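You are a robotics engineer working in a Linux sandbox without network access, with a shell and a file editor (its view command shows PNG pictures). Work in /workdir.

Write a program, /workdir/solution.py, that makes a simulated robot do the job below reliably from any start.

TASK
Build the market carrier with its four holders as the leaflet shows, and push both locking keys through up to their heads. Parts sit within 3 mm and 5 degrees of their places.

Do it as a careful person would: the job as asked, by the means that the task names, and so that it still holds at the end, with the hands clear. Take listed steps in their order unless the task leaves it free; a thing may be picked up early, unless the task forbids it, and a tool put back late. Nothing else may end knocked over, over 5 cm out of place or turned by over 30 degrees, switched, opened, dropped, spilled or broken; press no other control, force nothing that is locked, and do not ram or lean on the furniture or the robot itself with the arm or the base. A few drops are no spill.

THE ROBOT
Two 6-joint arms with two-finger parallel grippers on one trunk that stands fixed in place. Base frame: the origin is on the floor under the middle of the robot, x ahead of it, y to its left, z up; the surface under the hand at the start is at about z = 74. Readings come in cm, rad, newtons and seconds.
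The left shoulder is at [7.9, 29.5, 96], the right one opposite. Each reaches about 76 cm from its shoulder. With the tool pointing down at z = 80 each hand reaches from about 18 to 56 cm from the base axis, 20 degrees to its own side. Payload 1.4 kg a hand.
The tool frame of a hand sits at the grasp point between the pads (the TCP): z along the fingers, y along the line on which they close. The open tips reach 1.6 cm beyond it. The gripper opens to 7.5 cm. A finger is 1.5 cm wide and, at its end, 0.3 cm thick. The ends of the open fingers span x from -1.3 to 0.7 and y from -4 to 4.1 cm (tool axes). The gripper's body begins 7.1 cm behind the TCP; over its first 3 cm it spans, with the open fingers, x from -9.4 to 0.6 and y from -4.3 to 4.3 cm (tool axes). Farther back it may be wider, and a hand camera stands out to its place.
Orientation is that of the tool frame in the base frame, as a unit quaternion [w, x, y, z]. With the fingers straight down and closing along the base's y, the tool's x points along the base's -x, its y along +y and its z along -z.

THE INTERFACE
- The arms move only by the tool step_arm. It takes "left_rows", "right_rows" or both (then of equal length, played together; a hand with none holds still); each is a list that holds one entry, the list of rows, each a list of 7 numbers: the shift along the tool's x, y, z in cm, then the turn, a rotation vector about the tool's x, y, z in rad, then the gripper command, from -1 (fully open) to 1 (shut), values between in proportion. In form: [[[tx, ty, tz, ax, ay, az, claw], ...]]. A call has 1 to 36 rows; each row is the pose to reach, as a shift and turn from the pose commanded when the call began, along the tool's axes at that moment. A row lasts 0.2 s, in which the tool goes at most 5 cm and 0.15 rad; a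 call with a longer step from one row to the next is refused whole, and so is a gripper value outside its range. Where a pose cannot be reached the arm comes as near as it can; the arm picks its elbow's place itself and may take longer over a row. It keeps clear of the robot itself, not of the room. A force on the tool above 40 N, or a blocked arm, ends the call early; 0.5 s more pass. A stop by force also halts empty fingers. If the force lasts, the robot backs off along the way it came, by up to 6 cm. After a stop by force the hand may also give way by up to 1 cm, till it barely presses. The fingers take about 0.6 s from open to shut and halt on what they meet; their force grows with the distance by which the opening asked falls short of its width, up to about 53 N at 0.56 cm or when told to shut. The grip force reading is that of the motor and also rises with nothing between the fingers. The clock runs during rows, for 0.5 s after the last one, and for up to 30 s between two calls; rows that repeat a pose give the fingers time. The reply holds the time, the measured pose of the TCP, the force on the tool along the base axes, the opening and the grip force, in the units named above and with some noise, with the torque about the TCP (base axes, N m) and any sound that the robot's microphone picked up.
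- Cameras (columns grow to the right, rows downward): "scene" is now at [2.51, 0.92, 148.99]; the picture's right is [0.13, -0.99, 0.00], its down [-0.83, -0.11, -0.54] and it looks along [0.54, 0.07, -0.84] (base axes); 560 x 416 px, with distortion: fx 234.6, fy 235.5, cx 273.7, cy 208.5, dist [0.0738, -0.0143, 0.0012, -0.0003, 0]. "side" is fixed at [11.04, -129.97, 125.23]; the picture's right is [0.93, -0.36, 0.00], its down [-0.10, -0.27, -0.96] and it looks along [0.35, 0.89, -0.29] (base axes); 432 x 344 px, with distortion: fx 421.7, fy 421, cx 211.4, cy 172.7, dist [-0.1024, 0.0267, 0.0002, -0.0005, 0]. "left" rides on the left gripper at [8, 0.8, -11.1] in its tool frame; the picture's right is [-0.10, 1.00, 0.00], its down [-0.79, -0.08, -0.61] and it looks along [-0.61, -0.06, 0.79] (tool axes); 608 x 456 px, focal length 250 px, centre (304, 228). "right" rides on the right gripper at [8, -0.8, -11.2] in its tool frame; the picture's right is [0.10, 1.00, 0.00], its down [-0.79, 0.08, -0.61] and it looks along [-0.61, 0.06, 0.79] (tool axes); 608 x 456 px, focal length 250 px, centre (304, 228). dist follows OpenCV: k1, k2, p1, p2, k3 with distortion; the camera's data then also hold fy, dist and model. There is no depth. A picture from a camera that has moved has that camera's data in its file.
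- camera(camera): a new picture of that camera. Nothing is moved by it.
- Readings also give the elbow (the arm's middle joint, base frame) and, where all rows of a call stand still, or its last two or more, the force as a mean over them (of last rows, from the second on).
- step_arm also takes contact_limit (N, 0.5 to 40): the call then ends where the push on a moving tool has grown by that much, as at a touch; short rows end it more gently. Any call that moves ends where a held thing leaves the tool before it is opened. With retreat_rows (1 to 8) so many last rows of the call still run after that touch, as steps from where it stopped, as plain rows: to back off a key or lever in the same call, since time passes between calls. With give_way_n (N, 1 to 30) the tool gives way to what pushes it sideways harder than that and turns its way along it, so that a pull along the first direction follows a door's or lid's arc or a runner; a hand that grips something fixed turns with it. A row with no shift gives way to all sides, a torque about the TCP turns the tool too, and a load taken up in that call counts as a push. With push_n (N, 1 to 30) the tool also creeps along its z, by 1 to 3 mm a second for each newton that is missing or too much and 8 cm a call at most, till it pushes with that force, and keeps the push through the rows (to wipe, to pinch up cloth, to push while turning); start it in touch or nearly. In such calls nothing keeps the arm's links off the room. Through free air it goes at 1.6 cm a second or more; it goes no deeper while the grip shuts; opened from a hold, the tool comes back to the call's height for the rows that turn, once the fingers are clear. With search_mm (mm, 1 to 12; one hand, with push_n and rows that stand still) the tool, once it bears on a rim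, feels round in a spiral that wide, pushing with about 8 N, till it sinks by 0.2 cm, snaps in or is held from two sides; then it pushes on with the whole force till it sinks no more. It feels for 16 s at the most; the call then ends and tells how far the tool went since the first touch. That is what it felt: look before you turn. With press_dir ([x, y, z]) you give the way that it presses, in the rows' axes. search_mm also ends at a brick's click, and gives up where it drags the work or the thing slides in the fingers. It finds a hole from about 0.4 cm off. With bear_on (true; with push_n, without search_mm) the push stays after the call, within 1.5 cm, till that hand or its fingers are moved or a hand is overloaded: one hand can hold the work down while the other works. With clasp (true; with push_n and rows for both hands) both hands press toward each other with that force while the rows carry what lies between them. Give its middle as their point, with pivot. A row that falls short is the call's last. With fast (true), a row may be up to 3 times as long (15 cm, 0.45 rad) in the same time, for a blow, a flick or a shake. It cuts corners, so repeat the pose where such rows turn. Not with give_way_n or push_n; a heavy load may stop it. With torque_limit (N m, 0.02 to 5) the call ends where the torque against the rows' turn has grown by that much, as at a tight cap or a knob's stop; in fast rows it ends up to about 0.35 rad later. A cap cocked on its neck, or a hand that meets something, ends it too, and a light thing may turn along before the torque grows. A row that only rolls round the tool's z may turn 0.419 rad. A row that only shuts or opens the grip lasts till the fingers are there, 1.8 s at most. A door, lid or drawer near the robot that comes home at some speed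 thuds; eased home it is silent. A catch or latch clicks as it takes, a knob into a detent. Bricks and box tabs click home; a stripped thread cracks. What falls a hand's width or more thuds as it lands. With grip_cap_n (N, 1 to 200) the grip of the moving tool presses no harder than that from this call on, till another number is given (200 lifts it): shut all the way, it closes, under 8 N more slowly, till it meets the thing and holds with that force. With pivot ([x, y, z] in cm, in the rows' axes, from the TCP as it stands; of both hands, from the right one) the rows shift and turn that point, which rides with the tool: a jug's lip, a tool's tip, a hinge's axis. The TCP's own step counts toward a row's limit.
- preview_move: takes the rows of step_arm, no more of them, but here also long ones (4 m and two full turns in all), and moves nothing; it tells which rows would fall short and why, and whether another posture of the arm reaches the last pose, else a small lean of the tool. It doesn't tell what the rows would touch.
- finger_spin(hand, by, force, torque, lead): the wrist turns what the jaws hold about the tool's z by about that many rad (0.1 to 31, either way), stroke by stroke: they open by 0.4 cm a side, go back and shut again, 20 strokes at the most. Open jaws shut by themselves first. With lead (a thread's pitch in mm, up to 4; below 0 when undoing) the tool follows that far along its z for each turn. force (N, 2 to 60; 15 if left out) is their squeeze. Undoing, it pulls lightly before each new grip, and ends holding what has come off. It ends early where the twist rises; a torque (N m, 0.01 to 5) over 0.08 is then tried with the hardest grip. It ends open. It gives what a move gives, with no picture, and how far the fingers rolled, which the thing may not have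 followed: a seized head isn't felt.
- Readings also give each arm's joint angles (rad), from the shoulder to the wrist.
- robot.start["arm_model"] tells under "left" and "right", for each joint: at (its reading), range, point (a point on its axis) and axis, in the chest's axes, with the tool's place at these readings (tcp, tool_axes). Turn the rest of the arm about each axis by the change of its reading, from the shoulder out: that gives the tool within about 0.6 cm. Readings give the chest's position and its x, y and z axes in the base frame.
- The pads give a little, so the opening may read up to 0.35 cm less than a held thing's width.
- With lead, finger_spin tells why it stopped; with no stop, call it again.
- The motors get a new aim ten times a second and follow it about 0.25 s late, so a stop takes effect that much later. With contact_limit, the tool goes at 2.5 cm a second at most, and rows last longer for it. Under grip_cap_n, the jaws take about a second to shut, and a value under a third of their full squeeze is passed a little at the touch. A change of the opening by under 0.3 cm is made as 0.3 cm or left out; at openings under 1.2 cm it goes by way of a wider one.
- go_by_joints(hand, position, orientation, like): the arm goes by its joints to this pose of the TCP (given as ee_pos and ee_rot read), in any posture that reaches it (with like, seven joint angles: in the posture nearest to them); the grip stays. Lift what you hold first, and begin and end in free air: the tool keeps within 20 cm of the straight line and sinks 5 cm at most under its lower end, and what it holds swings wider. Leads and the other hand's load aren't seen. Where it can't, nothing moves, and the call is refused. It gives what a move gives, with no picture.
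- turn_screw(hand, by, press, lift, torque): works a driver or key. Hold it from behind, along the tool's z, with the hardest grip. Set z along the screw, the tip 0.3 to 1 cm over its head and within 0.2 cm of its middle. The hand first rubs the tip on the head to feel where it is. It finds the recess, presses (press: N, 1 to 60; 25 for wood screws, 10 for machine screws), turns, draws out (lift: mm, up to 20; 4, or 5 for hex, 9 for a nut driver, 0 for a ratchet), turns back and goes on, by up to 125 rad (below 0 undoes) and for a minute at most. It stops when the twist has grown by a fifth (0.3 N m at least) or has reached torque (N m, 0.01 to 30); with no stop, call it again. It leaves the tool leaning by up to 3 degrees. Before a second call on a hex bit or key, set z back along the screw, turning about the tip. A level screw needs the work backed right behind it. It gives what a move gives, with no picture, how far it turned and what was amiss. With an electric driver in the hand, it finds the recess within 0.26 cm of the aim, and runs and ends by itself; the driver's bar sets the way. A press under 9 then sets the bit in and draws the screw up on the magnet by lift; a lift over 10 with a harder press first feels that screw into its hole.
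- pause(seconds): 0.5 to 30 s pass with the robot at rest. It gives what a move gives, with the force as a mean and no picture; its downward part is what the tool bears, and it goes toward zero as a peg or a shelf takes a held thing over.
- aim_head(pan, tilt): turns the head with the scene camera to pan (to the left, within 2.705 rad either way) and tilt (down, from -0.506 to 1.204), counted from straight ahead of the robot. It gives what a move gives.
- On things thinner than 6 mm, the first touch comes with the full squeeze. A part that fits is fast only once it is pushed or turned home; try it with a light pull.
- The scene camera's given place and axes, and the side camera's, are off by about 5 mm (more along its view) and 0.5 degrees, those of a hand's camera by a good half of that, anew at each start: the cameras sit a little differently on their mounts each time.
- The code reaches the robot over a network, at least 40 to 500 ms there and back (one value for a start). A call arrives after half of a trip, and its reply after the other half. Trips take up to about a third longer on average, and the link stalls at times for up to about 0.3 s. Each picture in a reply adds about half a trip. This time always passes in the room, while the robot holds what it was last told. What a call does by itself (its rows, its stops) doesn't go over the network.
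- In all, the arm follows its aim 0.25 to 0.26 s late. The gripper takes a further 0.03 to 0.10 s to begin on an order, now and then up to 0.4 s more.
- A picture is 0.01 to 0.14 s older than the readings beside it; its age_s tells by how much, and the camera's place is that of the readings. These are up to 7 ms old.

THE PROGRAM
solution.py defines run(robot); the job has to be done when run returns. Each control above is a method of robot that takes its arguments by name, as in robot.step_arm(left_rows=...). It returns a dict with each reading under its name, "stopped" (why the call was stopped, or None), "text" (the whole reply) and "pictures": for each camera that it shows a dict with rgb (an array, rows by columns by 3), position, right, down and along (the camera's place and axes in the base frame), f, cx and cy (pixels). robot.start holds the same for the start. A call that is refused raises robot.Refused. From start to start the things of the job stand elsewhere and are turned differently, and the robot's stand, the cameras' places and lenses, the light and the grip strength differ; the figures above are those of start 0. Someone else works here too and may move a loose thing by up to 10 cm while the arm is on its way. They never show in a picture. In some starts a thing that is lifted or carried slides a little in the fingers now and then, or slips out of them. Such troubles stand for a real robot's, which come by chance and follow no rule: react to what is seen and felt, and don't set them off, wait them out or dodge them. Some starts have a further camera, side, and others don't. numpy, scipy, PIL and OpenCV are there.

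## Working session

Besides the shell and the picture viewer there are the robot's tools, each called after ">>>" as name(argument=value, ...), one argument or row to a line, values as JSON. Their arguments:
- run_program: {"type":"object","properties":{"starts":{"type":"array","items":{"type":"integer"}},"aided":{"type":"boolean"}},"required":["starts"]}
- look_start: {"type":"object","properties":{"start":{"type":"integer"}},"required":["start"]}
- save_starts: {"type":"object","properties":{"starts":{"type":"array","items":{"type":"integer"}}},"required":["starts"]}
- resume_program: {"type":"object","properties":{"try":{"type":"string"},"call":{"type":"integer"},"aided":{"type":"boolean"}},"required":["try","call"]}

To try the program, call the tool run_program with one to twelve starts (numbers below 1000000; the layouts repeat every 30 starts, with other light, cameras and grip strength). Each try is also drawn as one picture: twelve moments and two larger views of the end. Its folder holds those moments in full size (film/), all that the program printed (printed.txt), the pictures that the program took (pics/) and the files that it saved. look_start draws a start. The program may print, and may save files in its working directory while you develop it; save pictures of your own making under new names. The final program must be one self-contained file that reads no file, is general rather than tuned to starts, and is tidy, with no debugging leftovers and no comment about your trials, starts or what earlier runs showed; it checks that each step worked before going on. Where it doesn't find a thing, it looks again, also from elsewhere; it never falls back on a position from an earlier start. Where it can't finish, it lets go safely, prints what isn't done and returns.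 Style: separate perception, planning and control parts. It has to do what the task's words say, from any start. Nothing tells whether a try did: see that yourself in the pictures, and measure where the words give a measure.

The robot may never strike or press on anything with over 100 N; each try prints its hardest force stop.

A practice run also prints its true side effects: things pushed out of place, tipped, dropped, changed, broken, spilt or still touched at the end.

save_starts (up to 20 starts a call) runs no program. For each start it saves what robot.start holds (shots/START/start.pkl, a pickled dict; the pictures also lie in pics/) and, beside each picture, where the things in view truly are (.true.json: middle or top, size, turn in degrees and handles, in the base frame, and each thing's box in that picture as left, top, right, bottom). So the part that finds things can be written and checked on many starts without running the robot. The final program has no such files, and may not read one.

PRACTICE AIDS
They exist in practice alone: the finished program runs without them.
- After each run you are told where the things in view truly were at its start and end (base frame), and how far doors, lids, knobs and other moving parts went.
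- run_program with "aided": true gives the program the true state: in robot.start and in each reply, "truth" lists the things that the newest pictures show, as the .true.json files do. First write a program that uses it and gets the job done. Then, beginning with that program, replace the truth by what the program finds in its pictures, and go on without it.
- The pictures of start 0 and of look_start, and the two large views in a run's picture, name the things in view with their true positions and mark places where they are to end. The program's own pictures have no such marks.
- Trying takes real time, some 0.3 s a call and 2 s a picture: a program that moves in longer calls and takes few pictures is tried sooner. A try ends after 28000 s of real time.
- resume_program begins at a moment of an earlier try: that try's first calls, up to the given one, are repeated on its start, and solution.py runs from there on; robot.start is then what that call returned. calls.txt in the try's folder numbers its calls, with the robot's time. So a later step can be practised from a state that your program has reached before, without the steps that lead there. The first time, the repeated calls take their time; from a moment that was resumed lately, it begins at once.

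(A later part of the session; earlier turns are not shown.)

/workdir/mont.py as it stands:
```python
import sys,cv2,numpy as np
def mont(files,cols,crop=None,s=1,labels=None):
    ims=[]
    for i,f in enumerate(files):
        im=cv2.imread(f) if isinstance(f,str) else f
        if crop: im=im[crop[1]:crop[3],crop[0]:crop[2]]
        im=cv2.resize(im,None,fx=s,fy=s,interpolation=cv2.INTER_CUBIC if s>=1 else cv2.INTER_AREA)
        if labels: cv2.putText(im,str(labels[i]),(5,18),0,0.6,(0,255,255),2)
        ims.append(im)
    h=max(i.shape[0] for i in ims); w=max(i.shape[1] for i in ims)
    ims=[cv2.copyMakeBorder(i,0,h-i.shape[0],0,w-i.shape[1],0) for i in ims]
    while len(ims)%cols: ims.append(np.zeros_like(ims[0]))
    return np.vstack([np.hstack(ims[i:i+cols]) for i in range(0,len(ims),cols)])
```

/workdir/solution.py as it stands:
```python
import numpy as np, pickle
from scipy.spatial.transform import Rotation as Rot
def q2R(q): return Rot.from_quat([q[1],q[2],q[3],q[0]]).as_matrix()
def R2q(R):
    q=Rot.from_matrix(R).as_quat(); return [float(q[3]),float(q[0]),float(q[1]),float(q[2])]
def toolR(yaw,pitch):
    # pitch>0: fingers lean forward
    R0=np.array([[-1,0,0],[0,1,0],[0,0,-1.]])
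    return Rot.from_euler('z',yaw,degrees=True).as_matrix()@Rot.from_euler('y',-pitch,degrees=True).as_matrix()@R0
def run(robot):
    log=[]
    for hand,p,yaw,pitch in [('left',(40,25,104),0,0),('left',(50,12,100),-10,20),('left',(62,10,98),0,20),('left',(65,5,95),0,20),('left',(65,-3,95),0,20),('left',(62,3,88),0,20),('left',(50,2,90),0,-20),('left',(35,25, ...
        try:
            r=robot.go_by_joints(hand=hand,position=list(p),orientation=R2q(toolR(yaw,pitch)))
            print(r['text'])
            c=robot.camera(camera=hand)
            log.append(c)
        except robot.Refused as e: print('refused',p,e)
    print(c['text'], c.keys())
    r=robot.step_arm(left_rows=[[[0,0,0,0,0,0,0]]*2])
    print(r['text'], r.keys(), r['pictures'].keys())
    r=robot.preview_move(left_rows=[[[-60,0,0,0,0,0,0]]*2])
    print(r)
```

```bash
cd /workdir; cat > kin.py <<'E'
import numpy as np
from scipy.spatial.transform import Rotation as Rot
def q2R(q): return Rot.from_quat([q[1],q[2],q[3],q[0]]).as_matrix()
def R2q(R):
    q=Rot.from_matrix(R).as_quat(); return [float(q[3]),float(q[0]),float(q[1]),float(q[2])]
def Rx(a): c,s=np.cos(a),np.sin(a); return np.array([[1,0,0],[0,c,-s],[0,s,c]])
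def Ry(a): c,s=np.cos(a),np.sin(a); return np.array([[c,0,s],[0,1,0],[-s,0,c]])
def Rz(a): c,s=np.cos(a),np.sin(a); return np.array([[c,-s,0],[s,c,0],[0,0,1]])
def T_(R=np.eye(3),p=(0,0,0)):
    T=np.eye(4); T[:3,:3]=R; T[:3,3]=p; return T
def inv(T): return T_(T[:3,:3].T,-T[:3,:3].T@T[:3,3])
SG={'left':1,'right':-1}
LO=np.array([-2.583,-1.536,0.035,-1.536,0.035,-2.059]); HI=np.array([3.019,2.059,3.054,1.536,3.107,2.059])
def q6(r,hand): 
    a=r[hand+'_joint angles']; return np.array([a[0],a[1],a[3],a[4],a[5],a[6]])
def fk(hand,q,frames=False,P=(2.0,26.4,24.5,6.0,7.4,16.65,4.4)):
    s=SG[hand]
    T1=T_(Rz(-s*q[0]),(6,30*s,96))
    T2=T1@T_(Ry(q[1]),(P[0],0,0))
    T3=T2@T_(Ry(q[2]),(0,0,P[1]))
    T4=T3@T_(Ry(q[3]),(-P[3],0,P[2]))
    T5=T4@T_(Rx(-s*(q[4]-np.pi/2)),(0,0,P[4]))
    T6=T5@T_(Rz(-s*q[5]))@T_(p=(P[6],0,P[5]))
    return [T1,T2,T3,T4,T5,T6] if frames else T6
def ik(hand,T):
    s=SG[hand]
    W=T[:3,3]-4.4*T[:3,0]-16.65*T[:3,2]-np.array([6,30*s,96])
    az=np.arctan2(W[1],W[0]); R=Rz(-az)@T[:3,:3]; z=R[:,2]
    phi=np.arctan2(z[0],z[2]); 
    if phi<-0.5: phi+=2*np.pi
    b=np.arcsin(np.clip(-z[1],-1,1))
    r=np.hypot(W[0],W[1])-2-7.4*np.sin(phi); h=W[2]-7.4*np.cos(phi)
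    L1,L2,d=26.4,np.hypot(24.5,6),np.arctan2(6,24.5)
    c=(r*r+h*h-L1*L1-L2*L2)/(2*L1*L2)
    if abs(c)>1: return None
    e=np.arccos(c); q2=np.arctan2(r,h)-np.arctan2(L2*np.sin(e),L1+L2*np.cos(e))
    M=Rx(-b)@Ry(-phi)@R
    return np.array([-s*az,q2,e+d,phi-q2-e-d,np.pi/2-s*b,-s*np.arctan2(M[1,0],M[0,0])])
def ok(q,m=0.03): return q is not None and np.all(q>LO+m) and np.all(q<HI-m) and q[2]>0.24+0.2
R0=np.array([[-1,0,0],[0,1,0],[0,0,-1.]])
def toolR(yaw,pitch,roll=0):
    return Rz(np.radians(yaw))@Ry(-np.radians(pitch))@R0@Rz(np.radians(roll))
E
python3 -c "
from kin import *
import pickle,os
for s in [0,3,9,12,14]:
    r=pickle.load(open(f'shots/{s}/start.pkl','rb'))
    for h in SG:
        q=q6(r,h); T=fk(h,q); Tm=T_(q2R(r[h+'_ee_rot']),r[h+'_ee_pos'])
        a=r['arm_model'][h]['at']; T2=fk(h,np.array([a[0],a[1],a[3],a[4],a[5],a[6]]))
        print(np.round(T[:3,3]-Tm[:3,3],2),np.round(T2[:3,3]-r['arm_model'][h]['tcp']-[0,0,96],2),np.round(Rot.from_matrix(T[:3,:3].T@Tm[:3,:3]).as_rotvec(),3),np.round(ik(h,Tm)-q,3))
        p=r['pictures'][h]; C=T_(np.array([p['right'],p['down'],p['along']]).T,p['position']); print('   ',np.round((inv(Tm)@C)[:3].ravel(),3))
print('reach: max radial TCP by z and pitch')
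for z in [75,80,85,90,95,100,105]:
    o=[]
    for pitch in [-20,0,10,20,30,45,60,75,90]:
        rs=[r for r in np.arange(5,80,.5) if ok(ik('left',T_(toolR(0,pitch),(6+r,30,z))))]
        o.append('%d:%s'%(pitch,(float(rs[0]),float(rs[-1])) if rs else '-'))
    print(z,*o)
"

```

```text
[-0.02  0.01 -0.04] [ 0.01  0.   -0.01] [-0.    -0.002  0.001] [ 0.001 -0.001 -0.001  0.     0.    -0.   ]
    [-9.7000e-02 -7.8700e-01 -6.0900e-01  8.0900e+00  9.9500e-01 -7.8000e-02
 -5.9000e-02  6.1900e-01 -1.0000e-03 -6.1200e-01  7.9100e-01 -1.1205e+01]
[-0.   -0.   -0.02] [-0.   -0.   -0.02] [ 0.     0.001 -0.   ] [-0.     0.001 -0.002  0.002 -0.    -0.   ]
    [  0.098  -0.786  -0.61    8.069   0.995   0.077   0.061  -0.717  -0.
  -0.613   0.79  -11.121]
[-0.06 -0.01 -0.01] [ 0.   -0.   -0.02] [-0.001  0.     0.002] [ 0.002  0.001 -0.002 -0.     0.001 -0.   ]
    [ -0.096  -0.787  -0.61    8.114   0.995  -0.076  -0.059   0.612   0.
  -0.612   0.79  -11.198]
[ 0.01  0.   -0.02] [ 0.   -0.   -0.02] [-0.002  0.001  0.   ] [-0.001  0.001 -0.002  0.003 -0.001 -0.001]
    [  0.097  -0.787  -0.609   8.06    0.995   0.077   0.059  -0.685   0.
  -0.612   0.791 -11.141]
[-0.01 -0.03 -0.05] [ 0.01 -0.   -0.02] [ 0.001 -0.001 -0.   ] [-0.002 -0.001 -0.001  0.001 -0.001 -0.002]
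    [ -0.098  -0.787  -0.609   8.065   0.995  -0.077  -0.06    0.573  -0.
  -0.612   0.791 -11.192]
[ 0.04 -0.   -0.01] [-0.01  0.   -0.02] [0.    0.001 0.002] [-0.    -0.     0.     0.001  0.001  0.002]
    [  0.098  -0.787  -0.609   8.077   0.995   0.078   0.06   -0.733   0.
  -0.612   0.791 -11.157]
[-0.05  0.03 -0.02] [-0.01  0.01 -0.01] [0.    0.001 0.001] [ 0.002  0.001 -0.002  0.002  0.     0.001]
    [-9.7000e-02 -7.8600e-01 -6.1100e-01  8.1380e+00  9.9500e-01 -7.6000e-02
 -6.1000e-02  6.3700e-01  2.0000e-03 -6.1400e-01  7.8900e-01 -1.1209e+01]
[-0.04 -0.02 -0.01] [-0.01  0.   -0.02] [-0.001  0.     0.   ] [-0.001  0.002 -0.003  0.001 -0.001 -0.001]
    [ 9.6000e-02 -7.8600e-01 -6.1100e-01  8.0960e+00  9.9500e-01  7.7000e-02
  5.8000e-02 -7.4100e-01  1.0000e-03 -6.1400e-01  7.9000e-01 -1.1138e+01]
[-0.01 -0.03 -0.  ] [ 0.   -0.   -0.02] [-0.001  0.    -0.001] [-0.001 -0.    -0.     0.001  0.     0.   ]
    [-9.8000e-02 -7.8600e-01 -6.1000e-01  8.0980e+00  9.9500e-01 -7.9000e-02
 -5.8000e-02  6.3000e-01 -3.0000e-03 -6.1300e-01  7.9000e-01 -1.1227e+01]
[-0.02  0.01 -0.03] [ 0.    0.   -0.01] [-0.     0.001 -0.002] [ 0.     0.002 -0.003  0.002  0.    -0.002]
    [ 9.5000e-02 -7.8600e-01 -6.1100e-01  8.0800e+00  9.9500e-01  7.4000e-02
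  5.9000e-02 -6.9600e-01 -1.0000e-03 -6.1400e-01  7.8900e-01 -1.1152e+01]
reach: max radial TCP by z and pitch
75 -20:(5.0, 40.5) 0:(6.5, 48.5) 10:(10.5, 53.0) 20:(15.0, 57.0) 30:(19.5, 61.5) 45:(25.5, 67.0) 60:(33.0, 71.5) 75:(47.5, 74.0) 90:(59.0, 74.5)
80 -20:(5.0, 39.0) 0:(5.0, 48.0) 10:(6.0, 52.5) 20:(11.0, 56.5) 30:(16.5, 61.0) 45:(24.5, 67.0) 60:(30.0, 71.5) 75:(43.0, 75.0) 90:(57.0, 76.0)
85 -20:(5.0, 36.5) 0:(5.0, 47.0) 10:(5.0, 51.0) 20:(5.0, 55.5) 30:(7.0, 60.0) 45:(14.0, 66.0) 60:(29.0, 71.5) 75:(35.0, 75.0) 90:(53.5, 76.5)
90 -20:(5.0, 32.0) 0:(5.0, 45.0) 10:(5.0, 49.5) 20:(5.0, 54.0) 30:(5.0, 58.5) 45:(12.0, 65.0) 60:(18.5, 71.0) 75:(32.5, 75.0) 90:(47.5, 77.0)
95 -20:(5.0, 24.0) 0:(5.0, 41.0) 10:(5.0, 47.0) 20:(5.0, 51.5) 30:(5.0, 56.5) 45:(9.0, 63.5) 60:(16.0, 69.5) 75:(22.0, 74.5) 90:(35.0, 77.0)
100 -20:- 0:(11.0, 34.0) 10:(8.5, 42.5) 20:(7.0, 49.0) 30:(5.5, 53.5) 45:(9.0, 61.0) 60:(12.5, 68.0) 75:(20.0, 73.0) 90:(30.0, 76.5)
105 -20:- 0:- 10:(16.5, 34.5) 20:(11.5, 44.5) 30:(8.5, 50.0) 45:(9.0, 58.0) 60:(12.5, 65.5) 75:(16.0, 71.5) 90:(22.5, 75.5)
```

```bash
cd /workdir; cat > ctl0.py <<'E'
import pickle
CAMT={'left':T_(np.array([[-0.097,-0.787,-0.609],[0.995,-0.077,-0.059],[0,-0.612,0.791]]),(8.09,0.62,-11.2)),
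      'right':T_(np.array([[0.097,-0.787,-0.609],[0.995,0.077,0.059],[0,-0.612,0.791]]),(8.07,-0.71,-11.15))}
class Ctl:
    def __init__(s,robot):
        s.robot=robot; s.r=robot.start; s.log=[]
        s.cmd={h:s.read(h) for h in SG}; s.claw={h:-1 for h in SG}
    def read(s,h): return T_(q2R(s.r[h+'_ee_rot']),s.r[h+'_ee_pos'])
    def rows(s,h,Ts,**kw):
        for i in range(0,len(Ts),36):
            c=inv(s.cmd[h]); rows=[]
            for T in Ts[i:i+36]:
                D=c@T; rows.append([*map(float,D[:3,3]),*map(float,Rot.from_matrix(D[:3,:3]).as_rotvec()),float(s.claw[h])])
            s.r=s.robot.step_arm(**{h+'_rows':[rows]},**kw)
            s.cmd[h]=Ts[i:i+36][-1]
            if s.r['stopped']: print('STOP',s.r['stopped']); s.cmd[h]=s.read(h); return False
        return True
    def goq(s,h,T,hold=1):
        q1=ik(h,T)
        if not ok(q1,0.0): print('unreachable',T[:3,3],q1); return False
        q0=ik(h,s.cmd[h])
        for n in range(1,200):
            Ts=[fk(h,q0+(q1-q0)*t) for t in np.linspace(0,1,n+1)]
            D=[inv(a)@b for a,b in zip(Ts,Ts[1:])]
            if max(np.linalg.norm(d[:3,3]) for d in D)<4 and max(Rot.from_matrix(d[:3,:3]).magnitude() for d in D)<0.13: break
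        return s.rows(h,Ts[1:]+[Ts[-1]]*hold)
    def line(s,h,T,step=2,hold=1,**kw):
        D=inv(s.cmd[h])@T; rv=Rot.from_matrix(D[:3,:3]).as_rotvec()
        n=int(max(np.linalg.norm(D[:3,3])/step,np.linalg.norm(rv)/0.12))+1
        Ts=[s.cmd[h]@T_(Rot.from_rotvec(rv*t).as_matrix(),D[:3,3]*t) for t in np.linspace(0,1,n+1)[1:]]
        return s.rows(h,Ts+[Ts[-1]]*hold,**kw)
    def snap(s,c,tag=''):
        r=s.robot.camera(camera=c); p=r['pictures'][c]
        s.log.append(dict(cam=c,tag=tag,pic=p,r={k:v for k,v in s.r.items() if k not in('pictures','text')},truth=r.get('truth'),cmd=dict(s.cmd)))
        if c in SG:
            D=inv(s.cmd[c])@s.read(c); print(len(s.log)-1,tag,c,'err',np.round(s.read(c)[:3,3]-s.cmd[c][:3,3],2),np.round(np.degrees(Rot.from_matrix(D[:3,:3]).as_rotvec()),2),np.round(q6(s.r,c)-ik(c,s.cmd[c]),3),s.r[c+'_contact_force'])
    def save(s): pickle.dump(s.log,open('log.pkl','wb'))
def lookT(h,target,dist,yaw,pitch,roll=0,v=140):
    R=toolR(yaw,pitch,roll); C=R@CAMT[h][:3,:3]
    d=C@np.array([0,(v-228)/250,1]); d/=np.linalg.norm(d)
    return T_(C,np.array(target)-dist*d)@inv(CAMT[h])
E
cat > main0.py <<'E'
def run(robot):
    c=Ctl(robot)
    c.goq('right',T_(toolR(-10,10),(26,-36,104)))
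    c.goq('left',T_(toolR(10,10),(26,40,104)))
    c.snap('scene')
    c.goq('left',T_(toolR(-20,25),(40,18,104)))
    L=(66,10,85)
    for tg,d in [((66,10,85),26),((69,18,90),15),((69,10,90),15),((69,2,90),15),((66,2,85),15),((66,10,85),15),((66,18,85),15),((62,18,79),16),((62,10,79),16),((62,2,79),16),((66,10,85),26)]:
        T=lookT('left',tg,d,-5,28,0,140); print(np.round(T[:3,3],1))
        if c.goq('left',T): c.snap('left','leaf')
    c.save()
E
cat kin.py ctl0.py main0.py > solution.py; python3 - <<'E'
import pickle,numpy as np,cv2
r=pickle.load(open('shots/2/start.pkl','rb'))
P=r['pictures']
def ray(p,u,v):
    K=np.array([[p['f'],0,p['cx']],[0,p.get('fy',p['f']),p['cy']],[0,0,1]])
    x=cv2.undistortPoints(np.array([[[u,v]]],float),K,np.array(p.get('dist',[0.]*5)))[0,0]
    return p['position'],x[0]*p['right']+x[1]*p['down']+p['along']
for u,v in [(80+(1065-840)/2,50+225/2)]:
    o,d=ray(P['scene'],u,v); print(o+d*(74-o[2])/d[2])
for u,v in [(80+(1047-840)/2,50+20/2),(80+(1334-840)/2,50+46/2)]:
    o,d=ray(P['scene'],u,v); print([np.round(o+d*(z-o[2])/d[2],1) for z in (92,95,98)])
E
```

```text
[56.69057459 33.34060008 74.        ]
[array([84.7, 37.1, 92. ]), array([80.3, 35.2, 95. ]), array([75.9, 33.2, 98. ])]
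[array([ 82.3, -10.7,  92. ]), array([ 78. , -10.1,  95. ]), array([73.7, -9.5, 98. ])]
```

```bash
cd /workdir; cat > main0.py <<'E'
def run(robot):
    c=Ctl(robot)
    c.goq('right',T_(toolR(-10,10),(26,-36,104)))
    c.goq('left',T_(toolR(10,10),(26,40,104)))
    c.snap('scene')
    c.goq('left',T_(toolR(-20,25),(40,18,106)))
    for tg,d in [((68,13,85),32)]+[((72,y,89),19) for y in (28,18,8,-2)]+[((66,y,83),19) for y in (-2,8,18,28)]+[((60,y,78),19) for y in (25,13,1)]:
        T=lookT('left',tg,d,-2,38,0,130); print(np.round(T[:3,3],1))
        if c.goq('left',T): c.snap('left','leaf')
    c.save()
E
cat kin.py ctl0.py main0.py > solution.py; python3 - <<'E'
exec(open('solution.py').read())
for tg,d in [((68,13,85),32)]+[((72,y,89),19) for y in (28,18,8,-2)]+[((66,y,83),19) for y in (-2,8,18,28)]+[((60,y,78),19) for y in (25,13,1)]:
    T=lookT('left',tg,d,-2,38,0,130); print(np.round(T[:3,3],1),ok(ik('left',T)), np.round((T@CAMT['left'])[:3,3],1))
E
```

```text
[55.3 13.7 99.8] True [ 42.1  14.8 103.7]
[69.9 28.  96.2] False [ 56.6  29.  100.1]
[69.9 18.  96.2] False [ 56.6  19.  100.1]
[69.9  8.  96.2] False [ 56.6   9.  100.1]
[69.9 -2.  96.2] False [ 56.6  -1.  100.1]
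[63.9 -2.  90.2] False [50.6 -1.  94.1]
[63.9  8.  90.2] False [50.6  9.  94.1]
[63.9 18.  90.2] True [50.6 19.  94.1]
[63.9 28.  90.2] True [50.6 29.  94.1]
[57.9 25.  85.2] True [44.6 26.  89.1]
[57.9 13.  85.2] True [44.6 14.  89.1]
[57.9  1.  85.2] True [44.6  2.  89.1]
```

```bash
cd /workdir; cat > main0.py <<'E'
VIEWS=[((68,13,85),32,38)]+[((72,y,90),22,52) for y in (28,18,8)]+[((66,y,84),21,45) for y in (8,18,28)]+[((61,y,79),21,35) for y in (25,13,3)]
def run(robot):
    c=Ctl(robot)
    c.goq('right',T_(toolR(-10,10),(26,-36,104)))
    c.goq('left',T_(toolR(10,10),(26,40,104)))
    c.snap('scene')
    c.goq('left',T_(toolR(-20,25),(40,18,106)))
    for tg,d,p in VIEWS:
        T=lookT('left',tg,d,-12,p,0,130); print(np.round(T[:3,3],1))
        if c.goq('left',T): c.snap('left','leaf')
    c.goq('left',T_(toolR(-20,25),(40,18,106)))
    c.save()
E
cat kin.py ctl0.py main0.py > solution.py; python3 - <<'E'
exec(open('solution.py').read())
for tg,d,p in VIEWS:
    T=lookT('left',tg,d,-12,p,0,130); print(np.round(T[:3,3],1),ok(ik('left',T)), np.round((T@CAMT['left'])[:3,3],1))
E
```

```text
[55.6 15.9 99.8] True [ 42.8  19.2 103.7]
[65.5 29.4 97.6] True [52.1 32.8 98.1]
[65.5 19.4 97.6] True [52.1 22.8 98.1]
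[65.5  9.4 97.6] True [52.1 12.8 98.1]
[61.3  8.9 91.9] True [48.1 12.4 94.1]
[61.3 18.9 91.9] True [48.1 22.4 94.1]
[61.3 28.9 91.9] True [48.1 32.4 94.1]
[57.7 25.6 87.6] True [45.1 29.  92.1]
[57.7 13.6 87.6] True [45.1 17.  92.1]
[57.7  3.6 87.6] True [45.1  7.  92.1]
```

>>> run_program(
  starts=[2],
)

```text
start 2: the program ran to its end; ended at 32 s after 25 calls; force stops 0; side effects: none; picture: runs/005_start2/film.png
truly, at the start (base frame, cm): carrier floor middle [41.5, 7.9, 74.9], turned -93.0 degrees; long divider middle [37.8, -13.1, 77.4], turned 0.0 degrees; long divider middle [37.8, -17.3, 77.4], turned 0.0 degrees; long divider middle [37.8, -21.5, 77.4], turned 0.0 degrees; cross divider middle [37.8, -25.7, 77.0], turned 0.0 degrees; carrier upright middle [54.5, -29.1, 85.3], turned 101.0 degrees; locking key middle [19.0, 14.1, 74.9], turned -51.0 degrees; carrier upright middle [50.9, -40.3, 85.3], turned -132.0 degrees; locking key middle [19.3, 22.3, 74.9], turned 97.0 degrees; handle bar middle [25.6, 6.5, 74.8], turned -90.0 degrees; stall card middle [23.0, -19.4, 77.9], turned -90.0 degrees; seat block middle [69.3, 42.9, 75.6], turned -99.0 degrees; market holder middle [37.4, 44.7, 81.9], turned 11.0 degrees; seat block middle [26.5, 27.8, 75.6], turned -94.0 degrees; market holder middle [36.7, 29.1, 81.9], turned 0.0 degrees; seat block middle [25.5, 47.7, 75.6], turned 55.0 degrees
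truly, at the end (base frame, cm): carrier floor middle [41.5, 7.9, 74.9], turned -93.0 degrees; long divider middle [37.8, -13.1, 77.4], turned 0.0 degrees; long divider middle [37.8, -17.3, 77.4], turned 0.0 degrees; long divider middle [37.8, -21.5, 77.4], turned 0.0 degrees; cross divider middle [37.8, -25.7, 77.0], turned 0.0 degrees; carrier upright middle [54.5, -29.1, 85.3], turned 101.0 degrees; locking key middle [19.0, 14.1, 74.9], turned -51.0 degrees; carrier upright middle [50.9, -40.3, 85.3], turned -132.0 degrees; locking key middle [19.3, 22.3, 74.9], turned 97.0 degrees; handle bar middle [25.6, 6.5, 74.8], turned -90.0 degrees; stall card middle [23.0, -19.4, 77.9], turned -90.0 degrees; seat block middle [69.3, 42.9, 75.6], turned -99.0 degrees; market holder middle [37.4, 44.7, 81.9], turned 11.0 degrees; seat block middle [26.5, 27.8, 75.6], turned -94.0 degrees; market holder middle [36.7, 29.1, 81.9], turned 0.0 degrees; seat block middle [25.5, 47.7, 75.6], turned 55.0 degrees
[55.6 15.9 99.8]
1 leaf left err [-0.83 -0.24 -0.14] [0.68 1.17 0.85] [ 0.007 -0.013  0.015  0.018 -0.008 -0.01 ] [-5.9, 1.9, -1.5]
[65.5 29.4 97.6]
2 leaf left err [-0.63  0.12  0.51] [-0.9   0.42 -0.72] [ 0.003 -0.025  0.018  0.013  0.018  0.014] [-5.2, 0.4, -0.3]
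[65.5 19.4 97.6]
3 leaf left err [-0.97 -0.36  0.38] [0.93 0.21 0.71] [ 0.008 -0.039  0.048 -0.005 -0.009 -0.009] [-8.4, 1.0, -1.4]
[65.5  9.4 97.6]
4 leaf left err [-0.15 -0.27  0.81] [ 1.   -1.24  0.63] [ 0.001 -0.026  0.031 -0.028 -0.015 -0.013] [-9.1, 3.1, -2.4]
[61.3  8.9 91.9]
5 leaf left err [-0.47  0.66 -2.27] [-0.01  3.33  0.56] [-0.011  0.033  0.004  0.02  -0.015 -0.011] [4.7, -1.2, -0.5]
[61.3 18.9 91.9]
6 leaf left err [-0.04  0.33 -1.42] [-0.77  2.12 -0.96] [-0.003  0.036 -0.021  0.022  0.012  0.013] [7.5, -1.3, -1.0]
[61.3 28.9 91.9]
7 leaf left err [-0.02  0.5  -1.21] [-0.52  1.83 -1.17] [-0.007  0.032 -0.019  0.016  0.009  0.011] [6.9, 0.5, -0.3]
[57.7 25.6 87.6]
8 leaf left err [ 0.62 -0.03  0.4 ] [ 0.61 -1.26  0.51] [-0.003  0.005 -0.015 -0.01  -0.013 -0.01 ] [3.6, 0.3, 1.2]
[57.7 13.6 87.6]
9 leaf left err [-0.07 -0.12  0.73] [ 0.95 -1.05  0.39] [-0.    -0.022  0.019 -0.015 -0.016 -0.009] [-8.3, 2.7, 0.1]
[57.7  3.6 87.6]
10 leaf left err [-0.04 -0.36  0.8 ] [ 1.28 -1.08  0.28] [ 0.002 -0.024  0.023 -0.022 -0.016 -0.009] [-9.0, 5.2, -1.4]
```

```bash
cd /workdir; ls runs/005_start2 runs/005_start2/pics; python3 -c "
from mont import *
import pickle
L=pickle.load(open('runs/005_start2/log.pkl','rb'))
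ims=[cv2.rotate(np.ascontiguousarray(l['pic']['rgb'][:300,60:560,::-1]),cv2.ROTATE_180) for l in L[1:]]
cv2.imwrite('v/a.png',mont(ims,3,None,1,list(range(1,11))))
"
```

```text
runs/005_start2:
calls.txt
film
film.png
log.pkl
pics
printed.txt
solution.py

runs/005_start2/pics:
000_left.json
000_left.png
000_right.json
000_right.png
000_scene.json
000_scene.png
000_side.json
000_side.png
003_scene.json
003_scene.png
006_left.json
006_left.png
009_left.json
009_left.png
011_left.json
011_left.png
014_left.json
014_left.png
016_left.json
016_left.png
018_left.json
018_left.png
021_left.json
021_left.png
023_left.json
023_left.png
025_left.json
025_left.png
028_left.json
028_left.png
```

View /workdir/v/a.png

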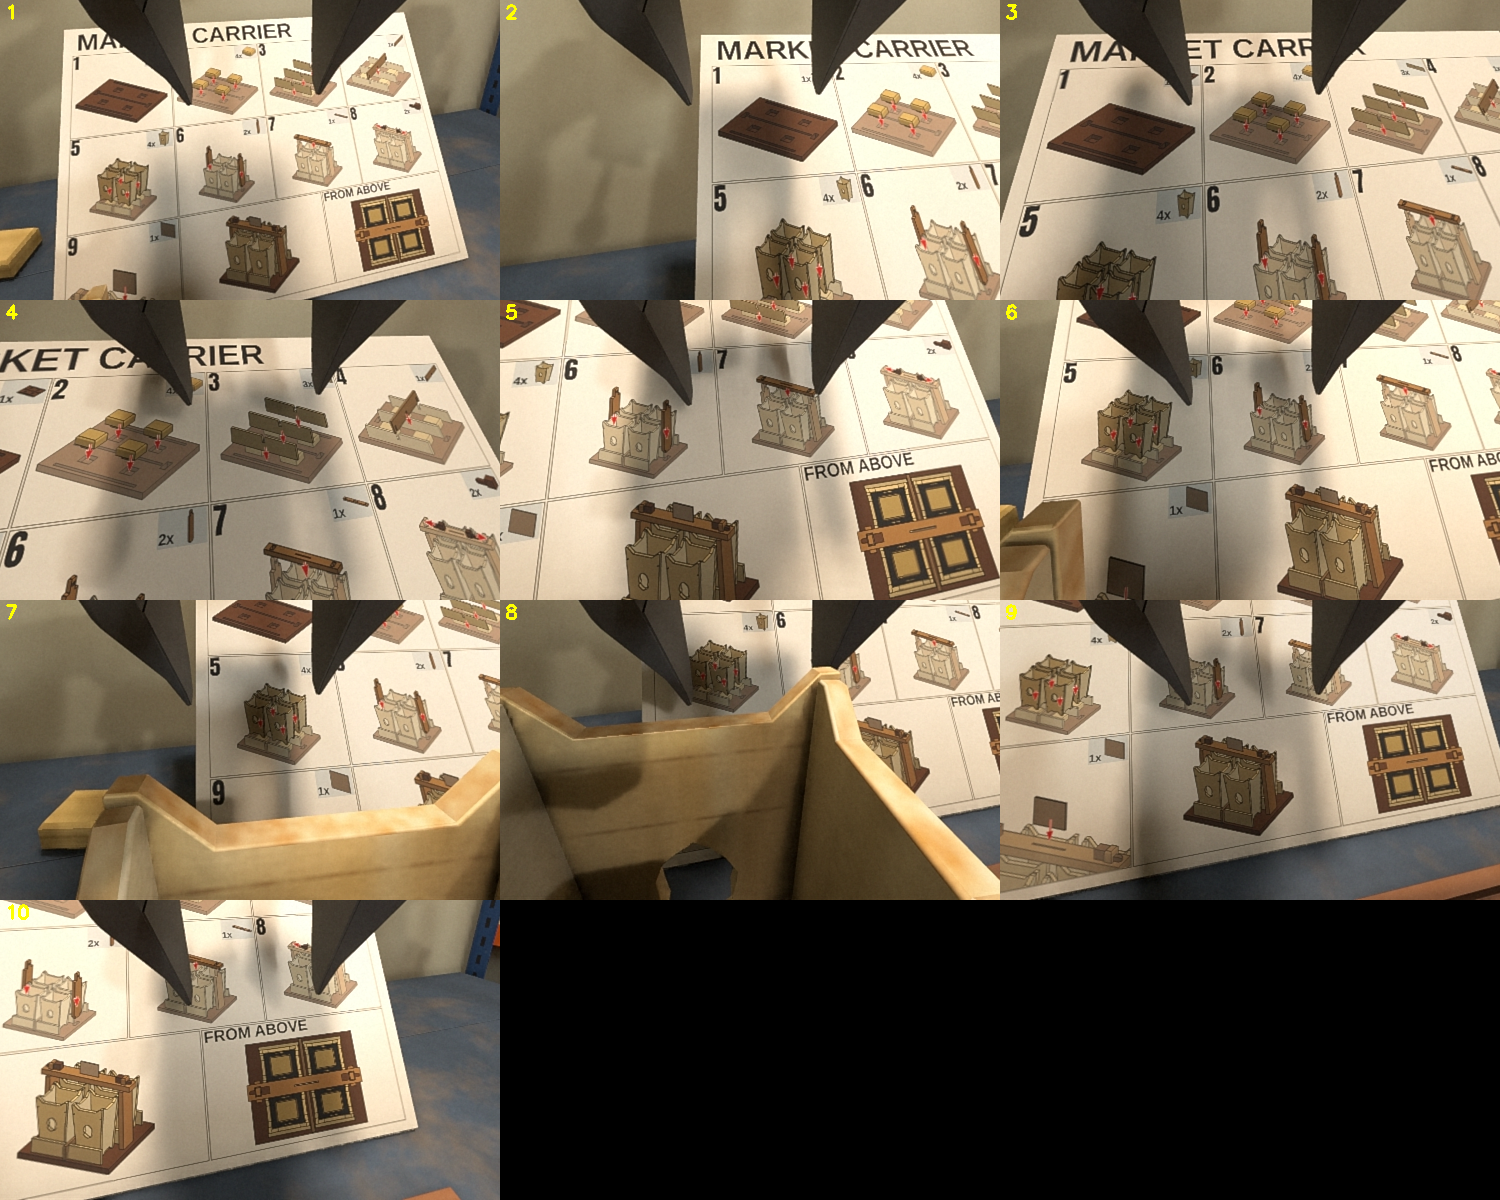

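```bash
cd /workdir; python3 -c "
from mont import *
import pickle
L=pickle.load(open('runs/005_start2/log.pkl','rb'))
ims=[None]+[cv2.rotate(np.ascontiguousarray(l['pic']['rgb'][:300,60:560,::-1]),cv2.ROTATE_180) for l in L[1:]]
def c(i,x,y,w=150,h=130,s=3.4): return cv2.resize(ims[i][y:y+h,x:x+w],None,fx=s,fy=s,interpolation=cv2.INTER_LANCZOS4)
cv2.imwrite('v/a.png',mont([c(5,345,160),c(10,10,150),c(5,360,45,125,108,4.08),c(4,30,85),c(4,205,85),c(4,350,70)],3))
"
```

```text
(no output)
```

View /workdir/v/a.png

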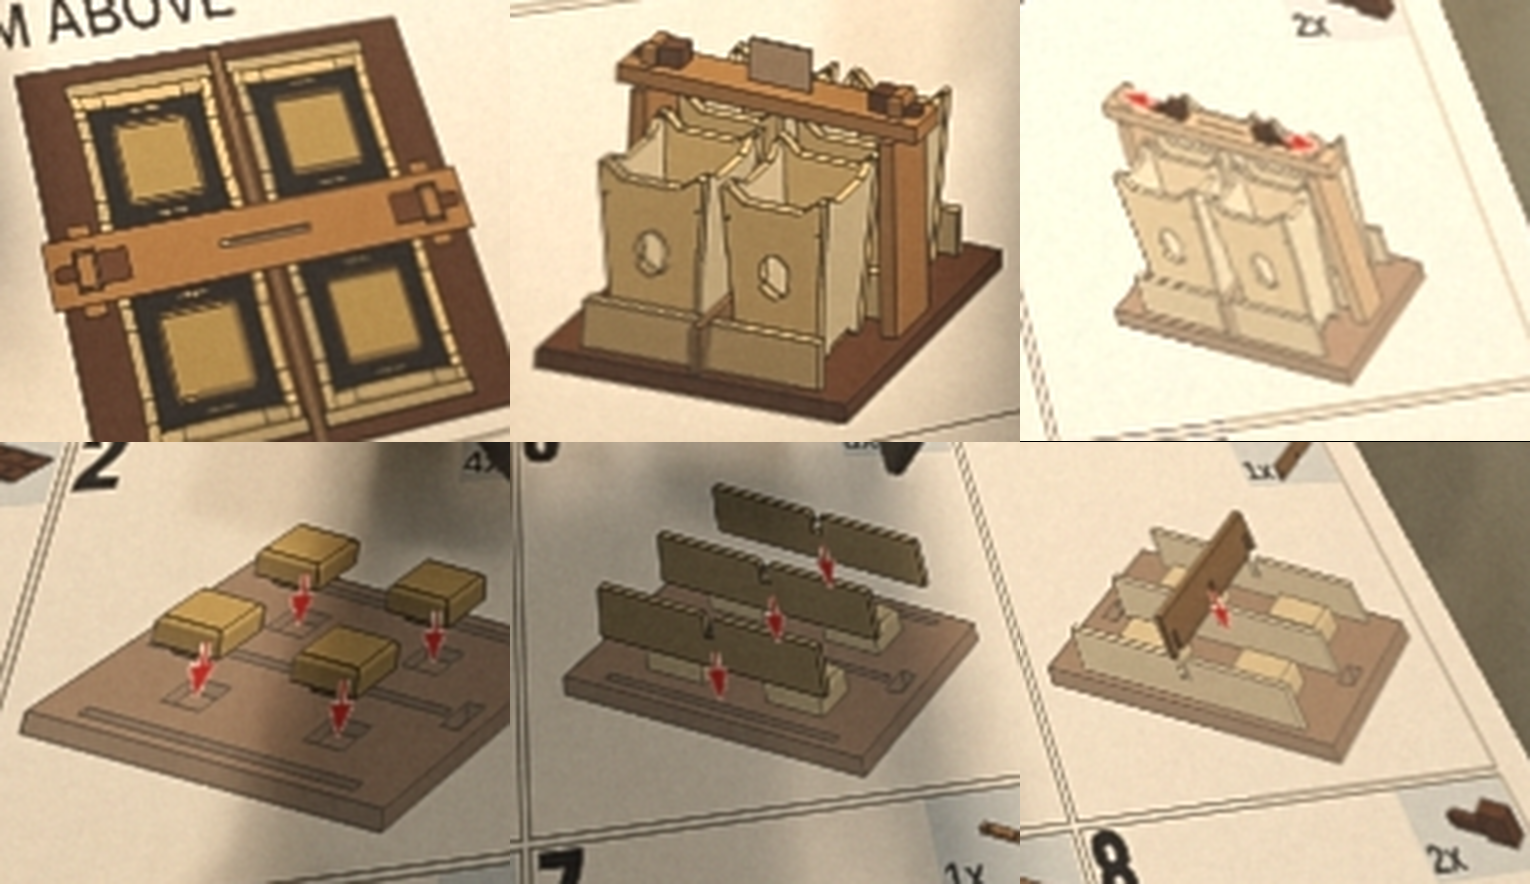

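```bash
cd /workdir; cat > main0.py <<'E'
rng=np.random.default_rng(1)
def views(h):
    V=[]
    s=SG[h]
    if h=='left':
        tg=[((41.5,7.9,75.8),26,n) for n in range(14)]+[((41.5,7.9,75.8),21,0)]*6+[((25.6,6.5,75),20,0)]*4+[((19,14,75),18,0)]*3+[((26.5,27.8,75),22,0)]*1
    else:
        tg=[((41.5,7.9,75.8),26,n) for n in range(12)]+[((38,-19,78),25,0)]*10+[((23,-19,78),21,0)]*3
    for t,d,_ in tg:
        for k in range(5000):
            az=np.degrees(np.arctan2(t[1]-30*s,t[0]-6))
            T=lookT(h,t,d+rng.uniform(0,4),az+rng.uniform(-25,25),rng.uniform(-25,50),rng.uniform(-100,100),rng.uniform(110,190))
            q=ik(h,T)
            if not ok(q,0.05): continue
            pts=np.array([[0,4,1.6],[0,-4,1.6],[-9.4,5,-7],[-9.4,-5,-7],[10,2,-10],[10,-2,-10],[0,6,-10],[0,-6,-10],[-4.4,0,-17]])@T[:3,:3].T+T[:3,3]
            lim=np.where((pts[:,1]>19)&(pts[:,0]>27),95,np.where((pts[:,1]<-21)&(pts[:,0]>42),103,np.where(pts[:,1]<-7,85,81)))
            if np.any(pts[:,2]<lim) or pts[:,0].max()>54: continue
            V.append(T); break
    return V
def run(robot):
    c=Ctl(robot)
    c.goq('right',T_(toolR(-10,10),(26,-36,104)))
    c.goq('left',T_(toolR(10,10),(26,40,104)))
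    c.snap('scene')
    for h in SG:
        s=SG[h]
        via=T_(toolR(-35*s,20),(33,12*s,104))
        for T in views(h):
            c.goq(h,via,0)
            if c.goq(h,T,2): c.snap(h,'v')
        c.goq(h,via,0)
        c.goq(h,T_(toolR(10*s,10),(26,38*s,104)))
    # gripper views
    c.goq('left',T_(toolR(-70,55),(30,12,112)))
    for yaw,p,ro in [(0,30,0),(0,30,90),(0,30,-90),(30,50,45)]:
        for cl in (-1,1):
            c.claw['right']=cl
            if c.goq('right',T_(toolR(yaw,p,ro),(36,-14,100)),4):
                c.snap('left','grip'); c.snap('right','grip'); c.snap('side','grip')
    c.save()
E
cat kin.py ctl0.py main0.py > solution.py; python3 - <<'E'
exec(open('solution.py').read())
for h in SG:
    V=views(h); print(len(V)); print(np.round([ik(h,T) for T in V],2).std(0))
print(ik('left',T_(toolR(-70,55),(30,12,112))))
for yaw,p,ro in [(0,30,0),(0,30,90),(0,30,-90),(30,50,45)]: print(ik('right',T_(toolR(yaw,p,ro),(36,-14,100))))
E
```

```text
28
[0.26729274 0.35672601 0.52317174 0.35711625 0.09170369 0.90949751]
25
[0.32321238 0.45489269 0.6061836  0.42502781 0.18909722 1.00561193]
[ 0.35793623 -0.33830711  1.75558627  0.97642295  0.89846501 -0.59125604]
[ 0.56061577 -0.01393588  1.79041701  0.91032353  1.83988592  0.49799149]
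[ 0.49139299 -0.22878831  2.06743087  0.83209975  1.80896898  2.0048022 ]
[ 0.7551044  -0.01137335  1.86823935  0.88673621  1.92056697 -0.88692602]
[ 0.34241389 -0.35085322  2.27717768  0.35074179  1.43231663  0.66818317]
```

>>> run_program(
  starts=[2],
)

```text
start 2: the program ran to its end; ended at 380 s after 199 calls; force stops 0; side effects: none; picture: runs/006_start2/film.png
truly, at the start (base frame, cm): carrier floor middle [41.5, 7.9, 74.9], turned -93.0 degrees; long divider middle [37.8, -13.1, 77.4], turned 0.0 degrees; long divider middle [37.8, -17.3, 77.4], turned 0.0 degrees; long divider middle [37.8, -21.5, 77.4], turned 0.0 degrees; cross divider middle [37.8, -25.7, 77.0], turned 0.0 degrees; carrier upright middle [54.5, -29.1, 85.3], turned 101.0 degrees; locking key middle [19.0, 14.1, 74.9], turned -51.0 degrees; carrier upright middle [50.9, -40.3, 85.3], turned -132.0 degrees; locking key middle [19.3, 22.3, 74.9], turned 97.0 degrees; handle bar middle [25.6, 6.5, 74.8], turned -90.0 degrees; stall card middle [23.0, -19.4, 77.9], turned -90.0 degrees; seat block middle [69.3, 42.9, 75.6], turned -99.0 degrees; market holder middle [37.4, 44.7, 81.9], turned 11.0 degrees; seat block middle [26.5, 27.8, 75.6], turned -94.0 degrees; market holder middle [36.7, 29.1, 81.9], turned 0.0 degrees; seat block middle [25.5, 47.7, 75.6], turned 55.0 degrees
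truly, at the end (base frame, cm): carrier floor middle [41.5, 7.9, 74.9], turned -93.0 degrees; long divider middle [37.8, -13.1, 77.4], turned 0.0 degrees; long divider middle [37.8, -17.3, 77.4], turned 0.0 degrees; long divider middle [37.8, -21.5, 77.4], turned 0.0 degrees; cross divider middle [37.8, -25.7, 77.0], turned 0.0 degrees; carrier upright middle [54.5, -29.1, 85.3], turned 101.0 degrees; locking key middle [19.0, 14.1, 74.9], turned -51.0 degrees; carrier upright middle [50.9, -40.3, 85.3], turned -132.0 degrees; locking key middle [19.3, 22.3, 74.9], turned 97.0 degrees; handle bar middle [25.6, 6.5, 74.8], turned -90.0 degrees; stall card middle [23.0, -19.4, 77.9], turned -90.0 degrees; seat block middle [69.3, 42.9, 75.6], turned -99.0 degrees; market holder middle [37.4, 44.7, 81.9], turned 11.0 degrees; seat block middle [26.5, 27.8, 75.6], turned -94.0 degrees; market holder middle [36.7, 29.1, 81.9], turned 0.0 degrees; seat block middle [25.5, 47.7, 75.6], turned 55.0 degrees
.82 -1.  ] [ 0.007  0.012 -0.014  0.019 -0.008 -0.01 ] [3.1, 2.0, 0.5]
49 v right err [-0.28 -0.12  0.25] [0.44 0.66 0.28] [ 0.004 -0.019  0.018 -0.007  0.011  0.009] [-5.1, -1.5, -1.4]
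50 v right err [-0.32  0.26  0.1 ] [-0.5  -0.61  0.24] [ 0.005 -0.018  0.021 -0.011 -0.011  0.008] [-4.4, -1.0, -1.1]
51 v right err [0.   0.08 0.51] [-0.77 -0.14 -0.58] [-0.002 -0.013 -0.007  0.011 -0.008 -0.011] [0.7, 0.3, 1.0]
52 v right err [ 0.17 -0.04  0.59] [-0.39 -1.12 -0.78] [ 0.006 -0.018 -0.009  0.01   0.012 -0.008] [0.3, 0.1, 2.4]
53 v right err [1.76 1.81 4.17] [-2.53  4.01  2.26] [-0.087  0.156 -0.257  0.15  -0.085 -0.025] [2.0, 1.2, 1.7]
54 grip left err [2.96 1.33 2.28] [-9.66 -0.15 -8.89] [-0.033  0.043 -0.107 -0.021  0.125  0.184] [0.6, 0.8, -1.5]
55 grip right err [1.84 8.48 4.19] [-6.79 -0.42 -9.82] [ 0.144  0.237 -0.425  0.16  -0.037 -0.055] [-0.2, 0.9, 2.6]
57 grip left err [2.96 1.33 2.29] [-9.66 -0.15 -8.89] [-0.033  0.043 -0.107 -0.021  0.125  0.184] [1.4, 0.9, -1.2]
58 grip right err [1.82 8.45 3.72] [-6.66 -0.09 -9.75] [ 0.144  0.237 -0.408  0.148 -0.037 -0.051] [-0.6, -1.3, -0.5]
60 grip left err [2.96 1.33 2.29] [-9.66 -0.15 -8.89] [-0.033  0.043 -0.107 -0.021  0.125  0.184] [0.8, 0.4, -1.7]
61 grip right err [2.22 8.81 2.82] [  0.6    5.08 -10.49] [ 0.158  0.267 -0.36   0.1   -0.013 -0.045] [3.1, 3.5, 2.1]
63 grip left err [2.96 1.33 2.29] [-9.66 -0.15 -8.89] [-0.033  0.043 -0.107 -0.021  0.125  0.184] [-0.1, 0.7, -1.4]
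64 grip right err [2.22 8.81 2.81] [  0.6    4.92 -10.53] [ 0.158  0.267 -0.36   0.1   -0.013 -0.045] [1.2, 1.8, 0.1]
66 grip left err [2.96 1.33 2.29] [-9.66 -0.15 -8.89] [-0.033  0.043 -0.107 -0.021  0.125  0.184] [1.6, 0.6, -0.6]
67 grip right err [2.   8.56 3.28] [-0.03 -6.52 -8.67] [ 0.109  0.212 -0.362  0.111 -0.047 -0.068] [-3.7, -4.8, -3.4]
69 grip left err [2.96 1.33 2.29] [-9.66 -0.15 -8.89] [-0.033  0.043 -0.107 -0.021  0.125  0.184] [0.4, 0.3, -1.3]
70 grip right err [2.   8.56 3.33] [-0.03 -6.37 -8.71] [ 0.109  0.213 -0.365  0.115 -0.047 -0.071] [-2.6, -4.5, -3.5]
72 grip left err [2.96 1.33 2.29] [-9.66 -0.15 -8.89] [-0.033  0.043 -0.107 -0.021  0.125  0.184] [0.6, 0.5, -0.9]
73 grip right err [2.34 8.65 2.83] [-5.02  6.61 -7.57] [ 0.189  0.272 -0.336  0.085  0.001 -0.014] [4.4, 3.2, 1.4]
75 grip left err [2.96 1.33 2.29] [-9.66 -0.15 -8.89] [-0.033  0.043 -0.107 -0.021  0.125  0.184] [1.1, 0.8, -1.5]
76 grip right err [2.35 8.71 2.9 ] [-5.22  6.64 -7.49] [ 0.187  0.272 -0.336  0.084 -0.004 -0.012] [3.8, 2.0, 0.9]
```

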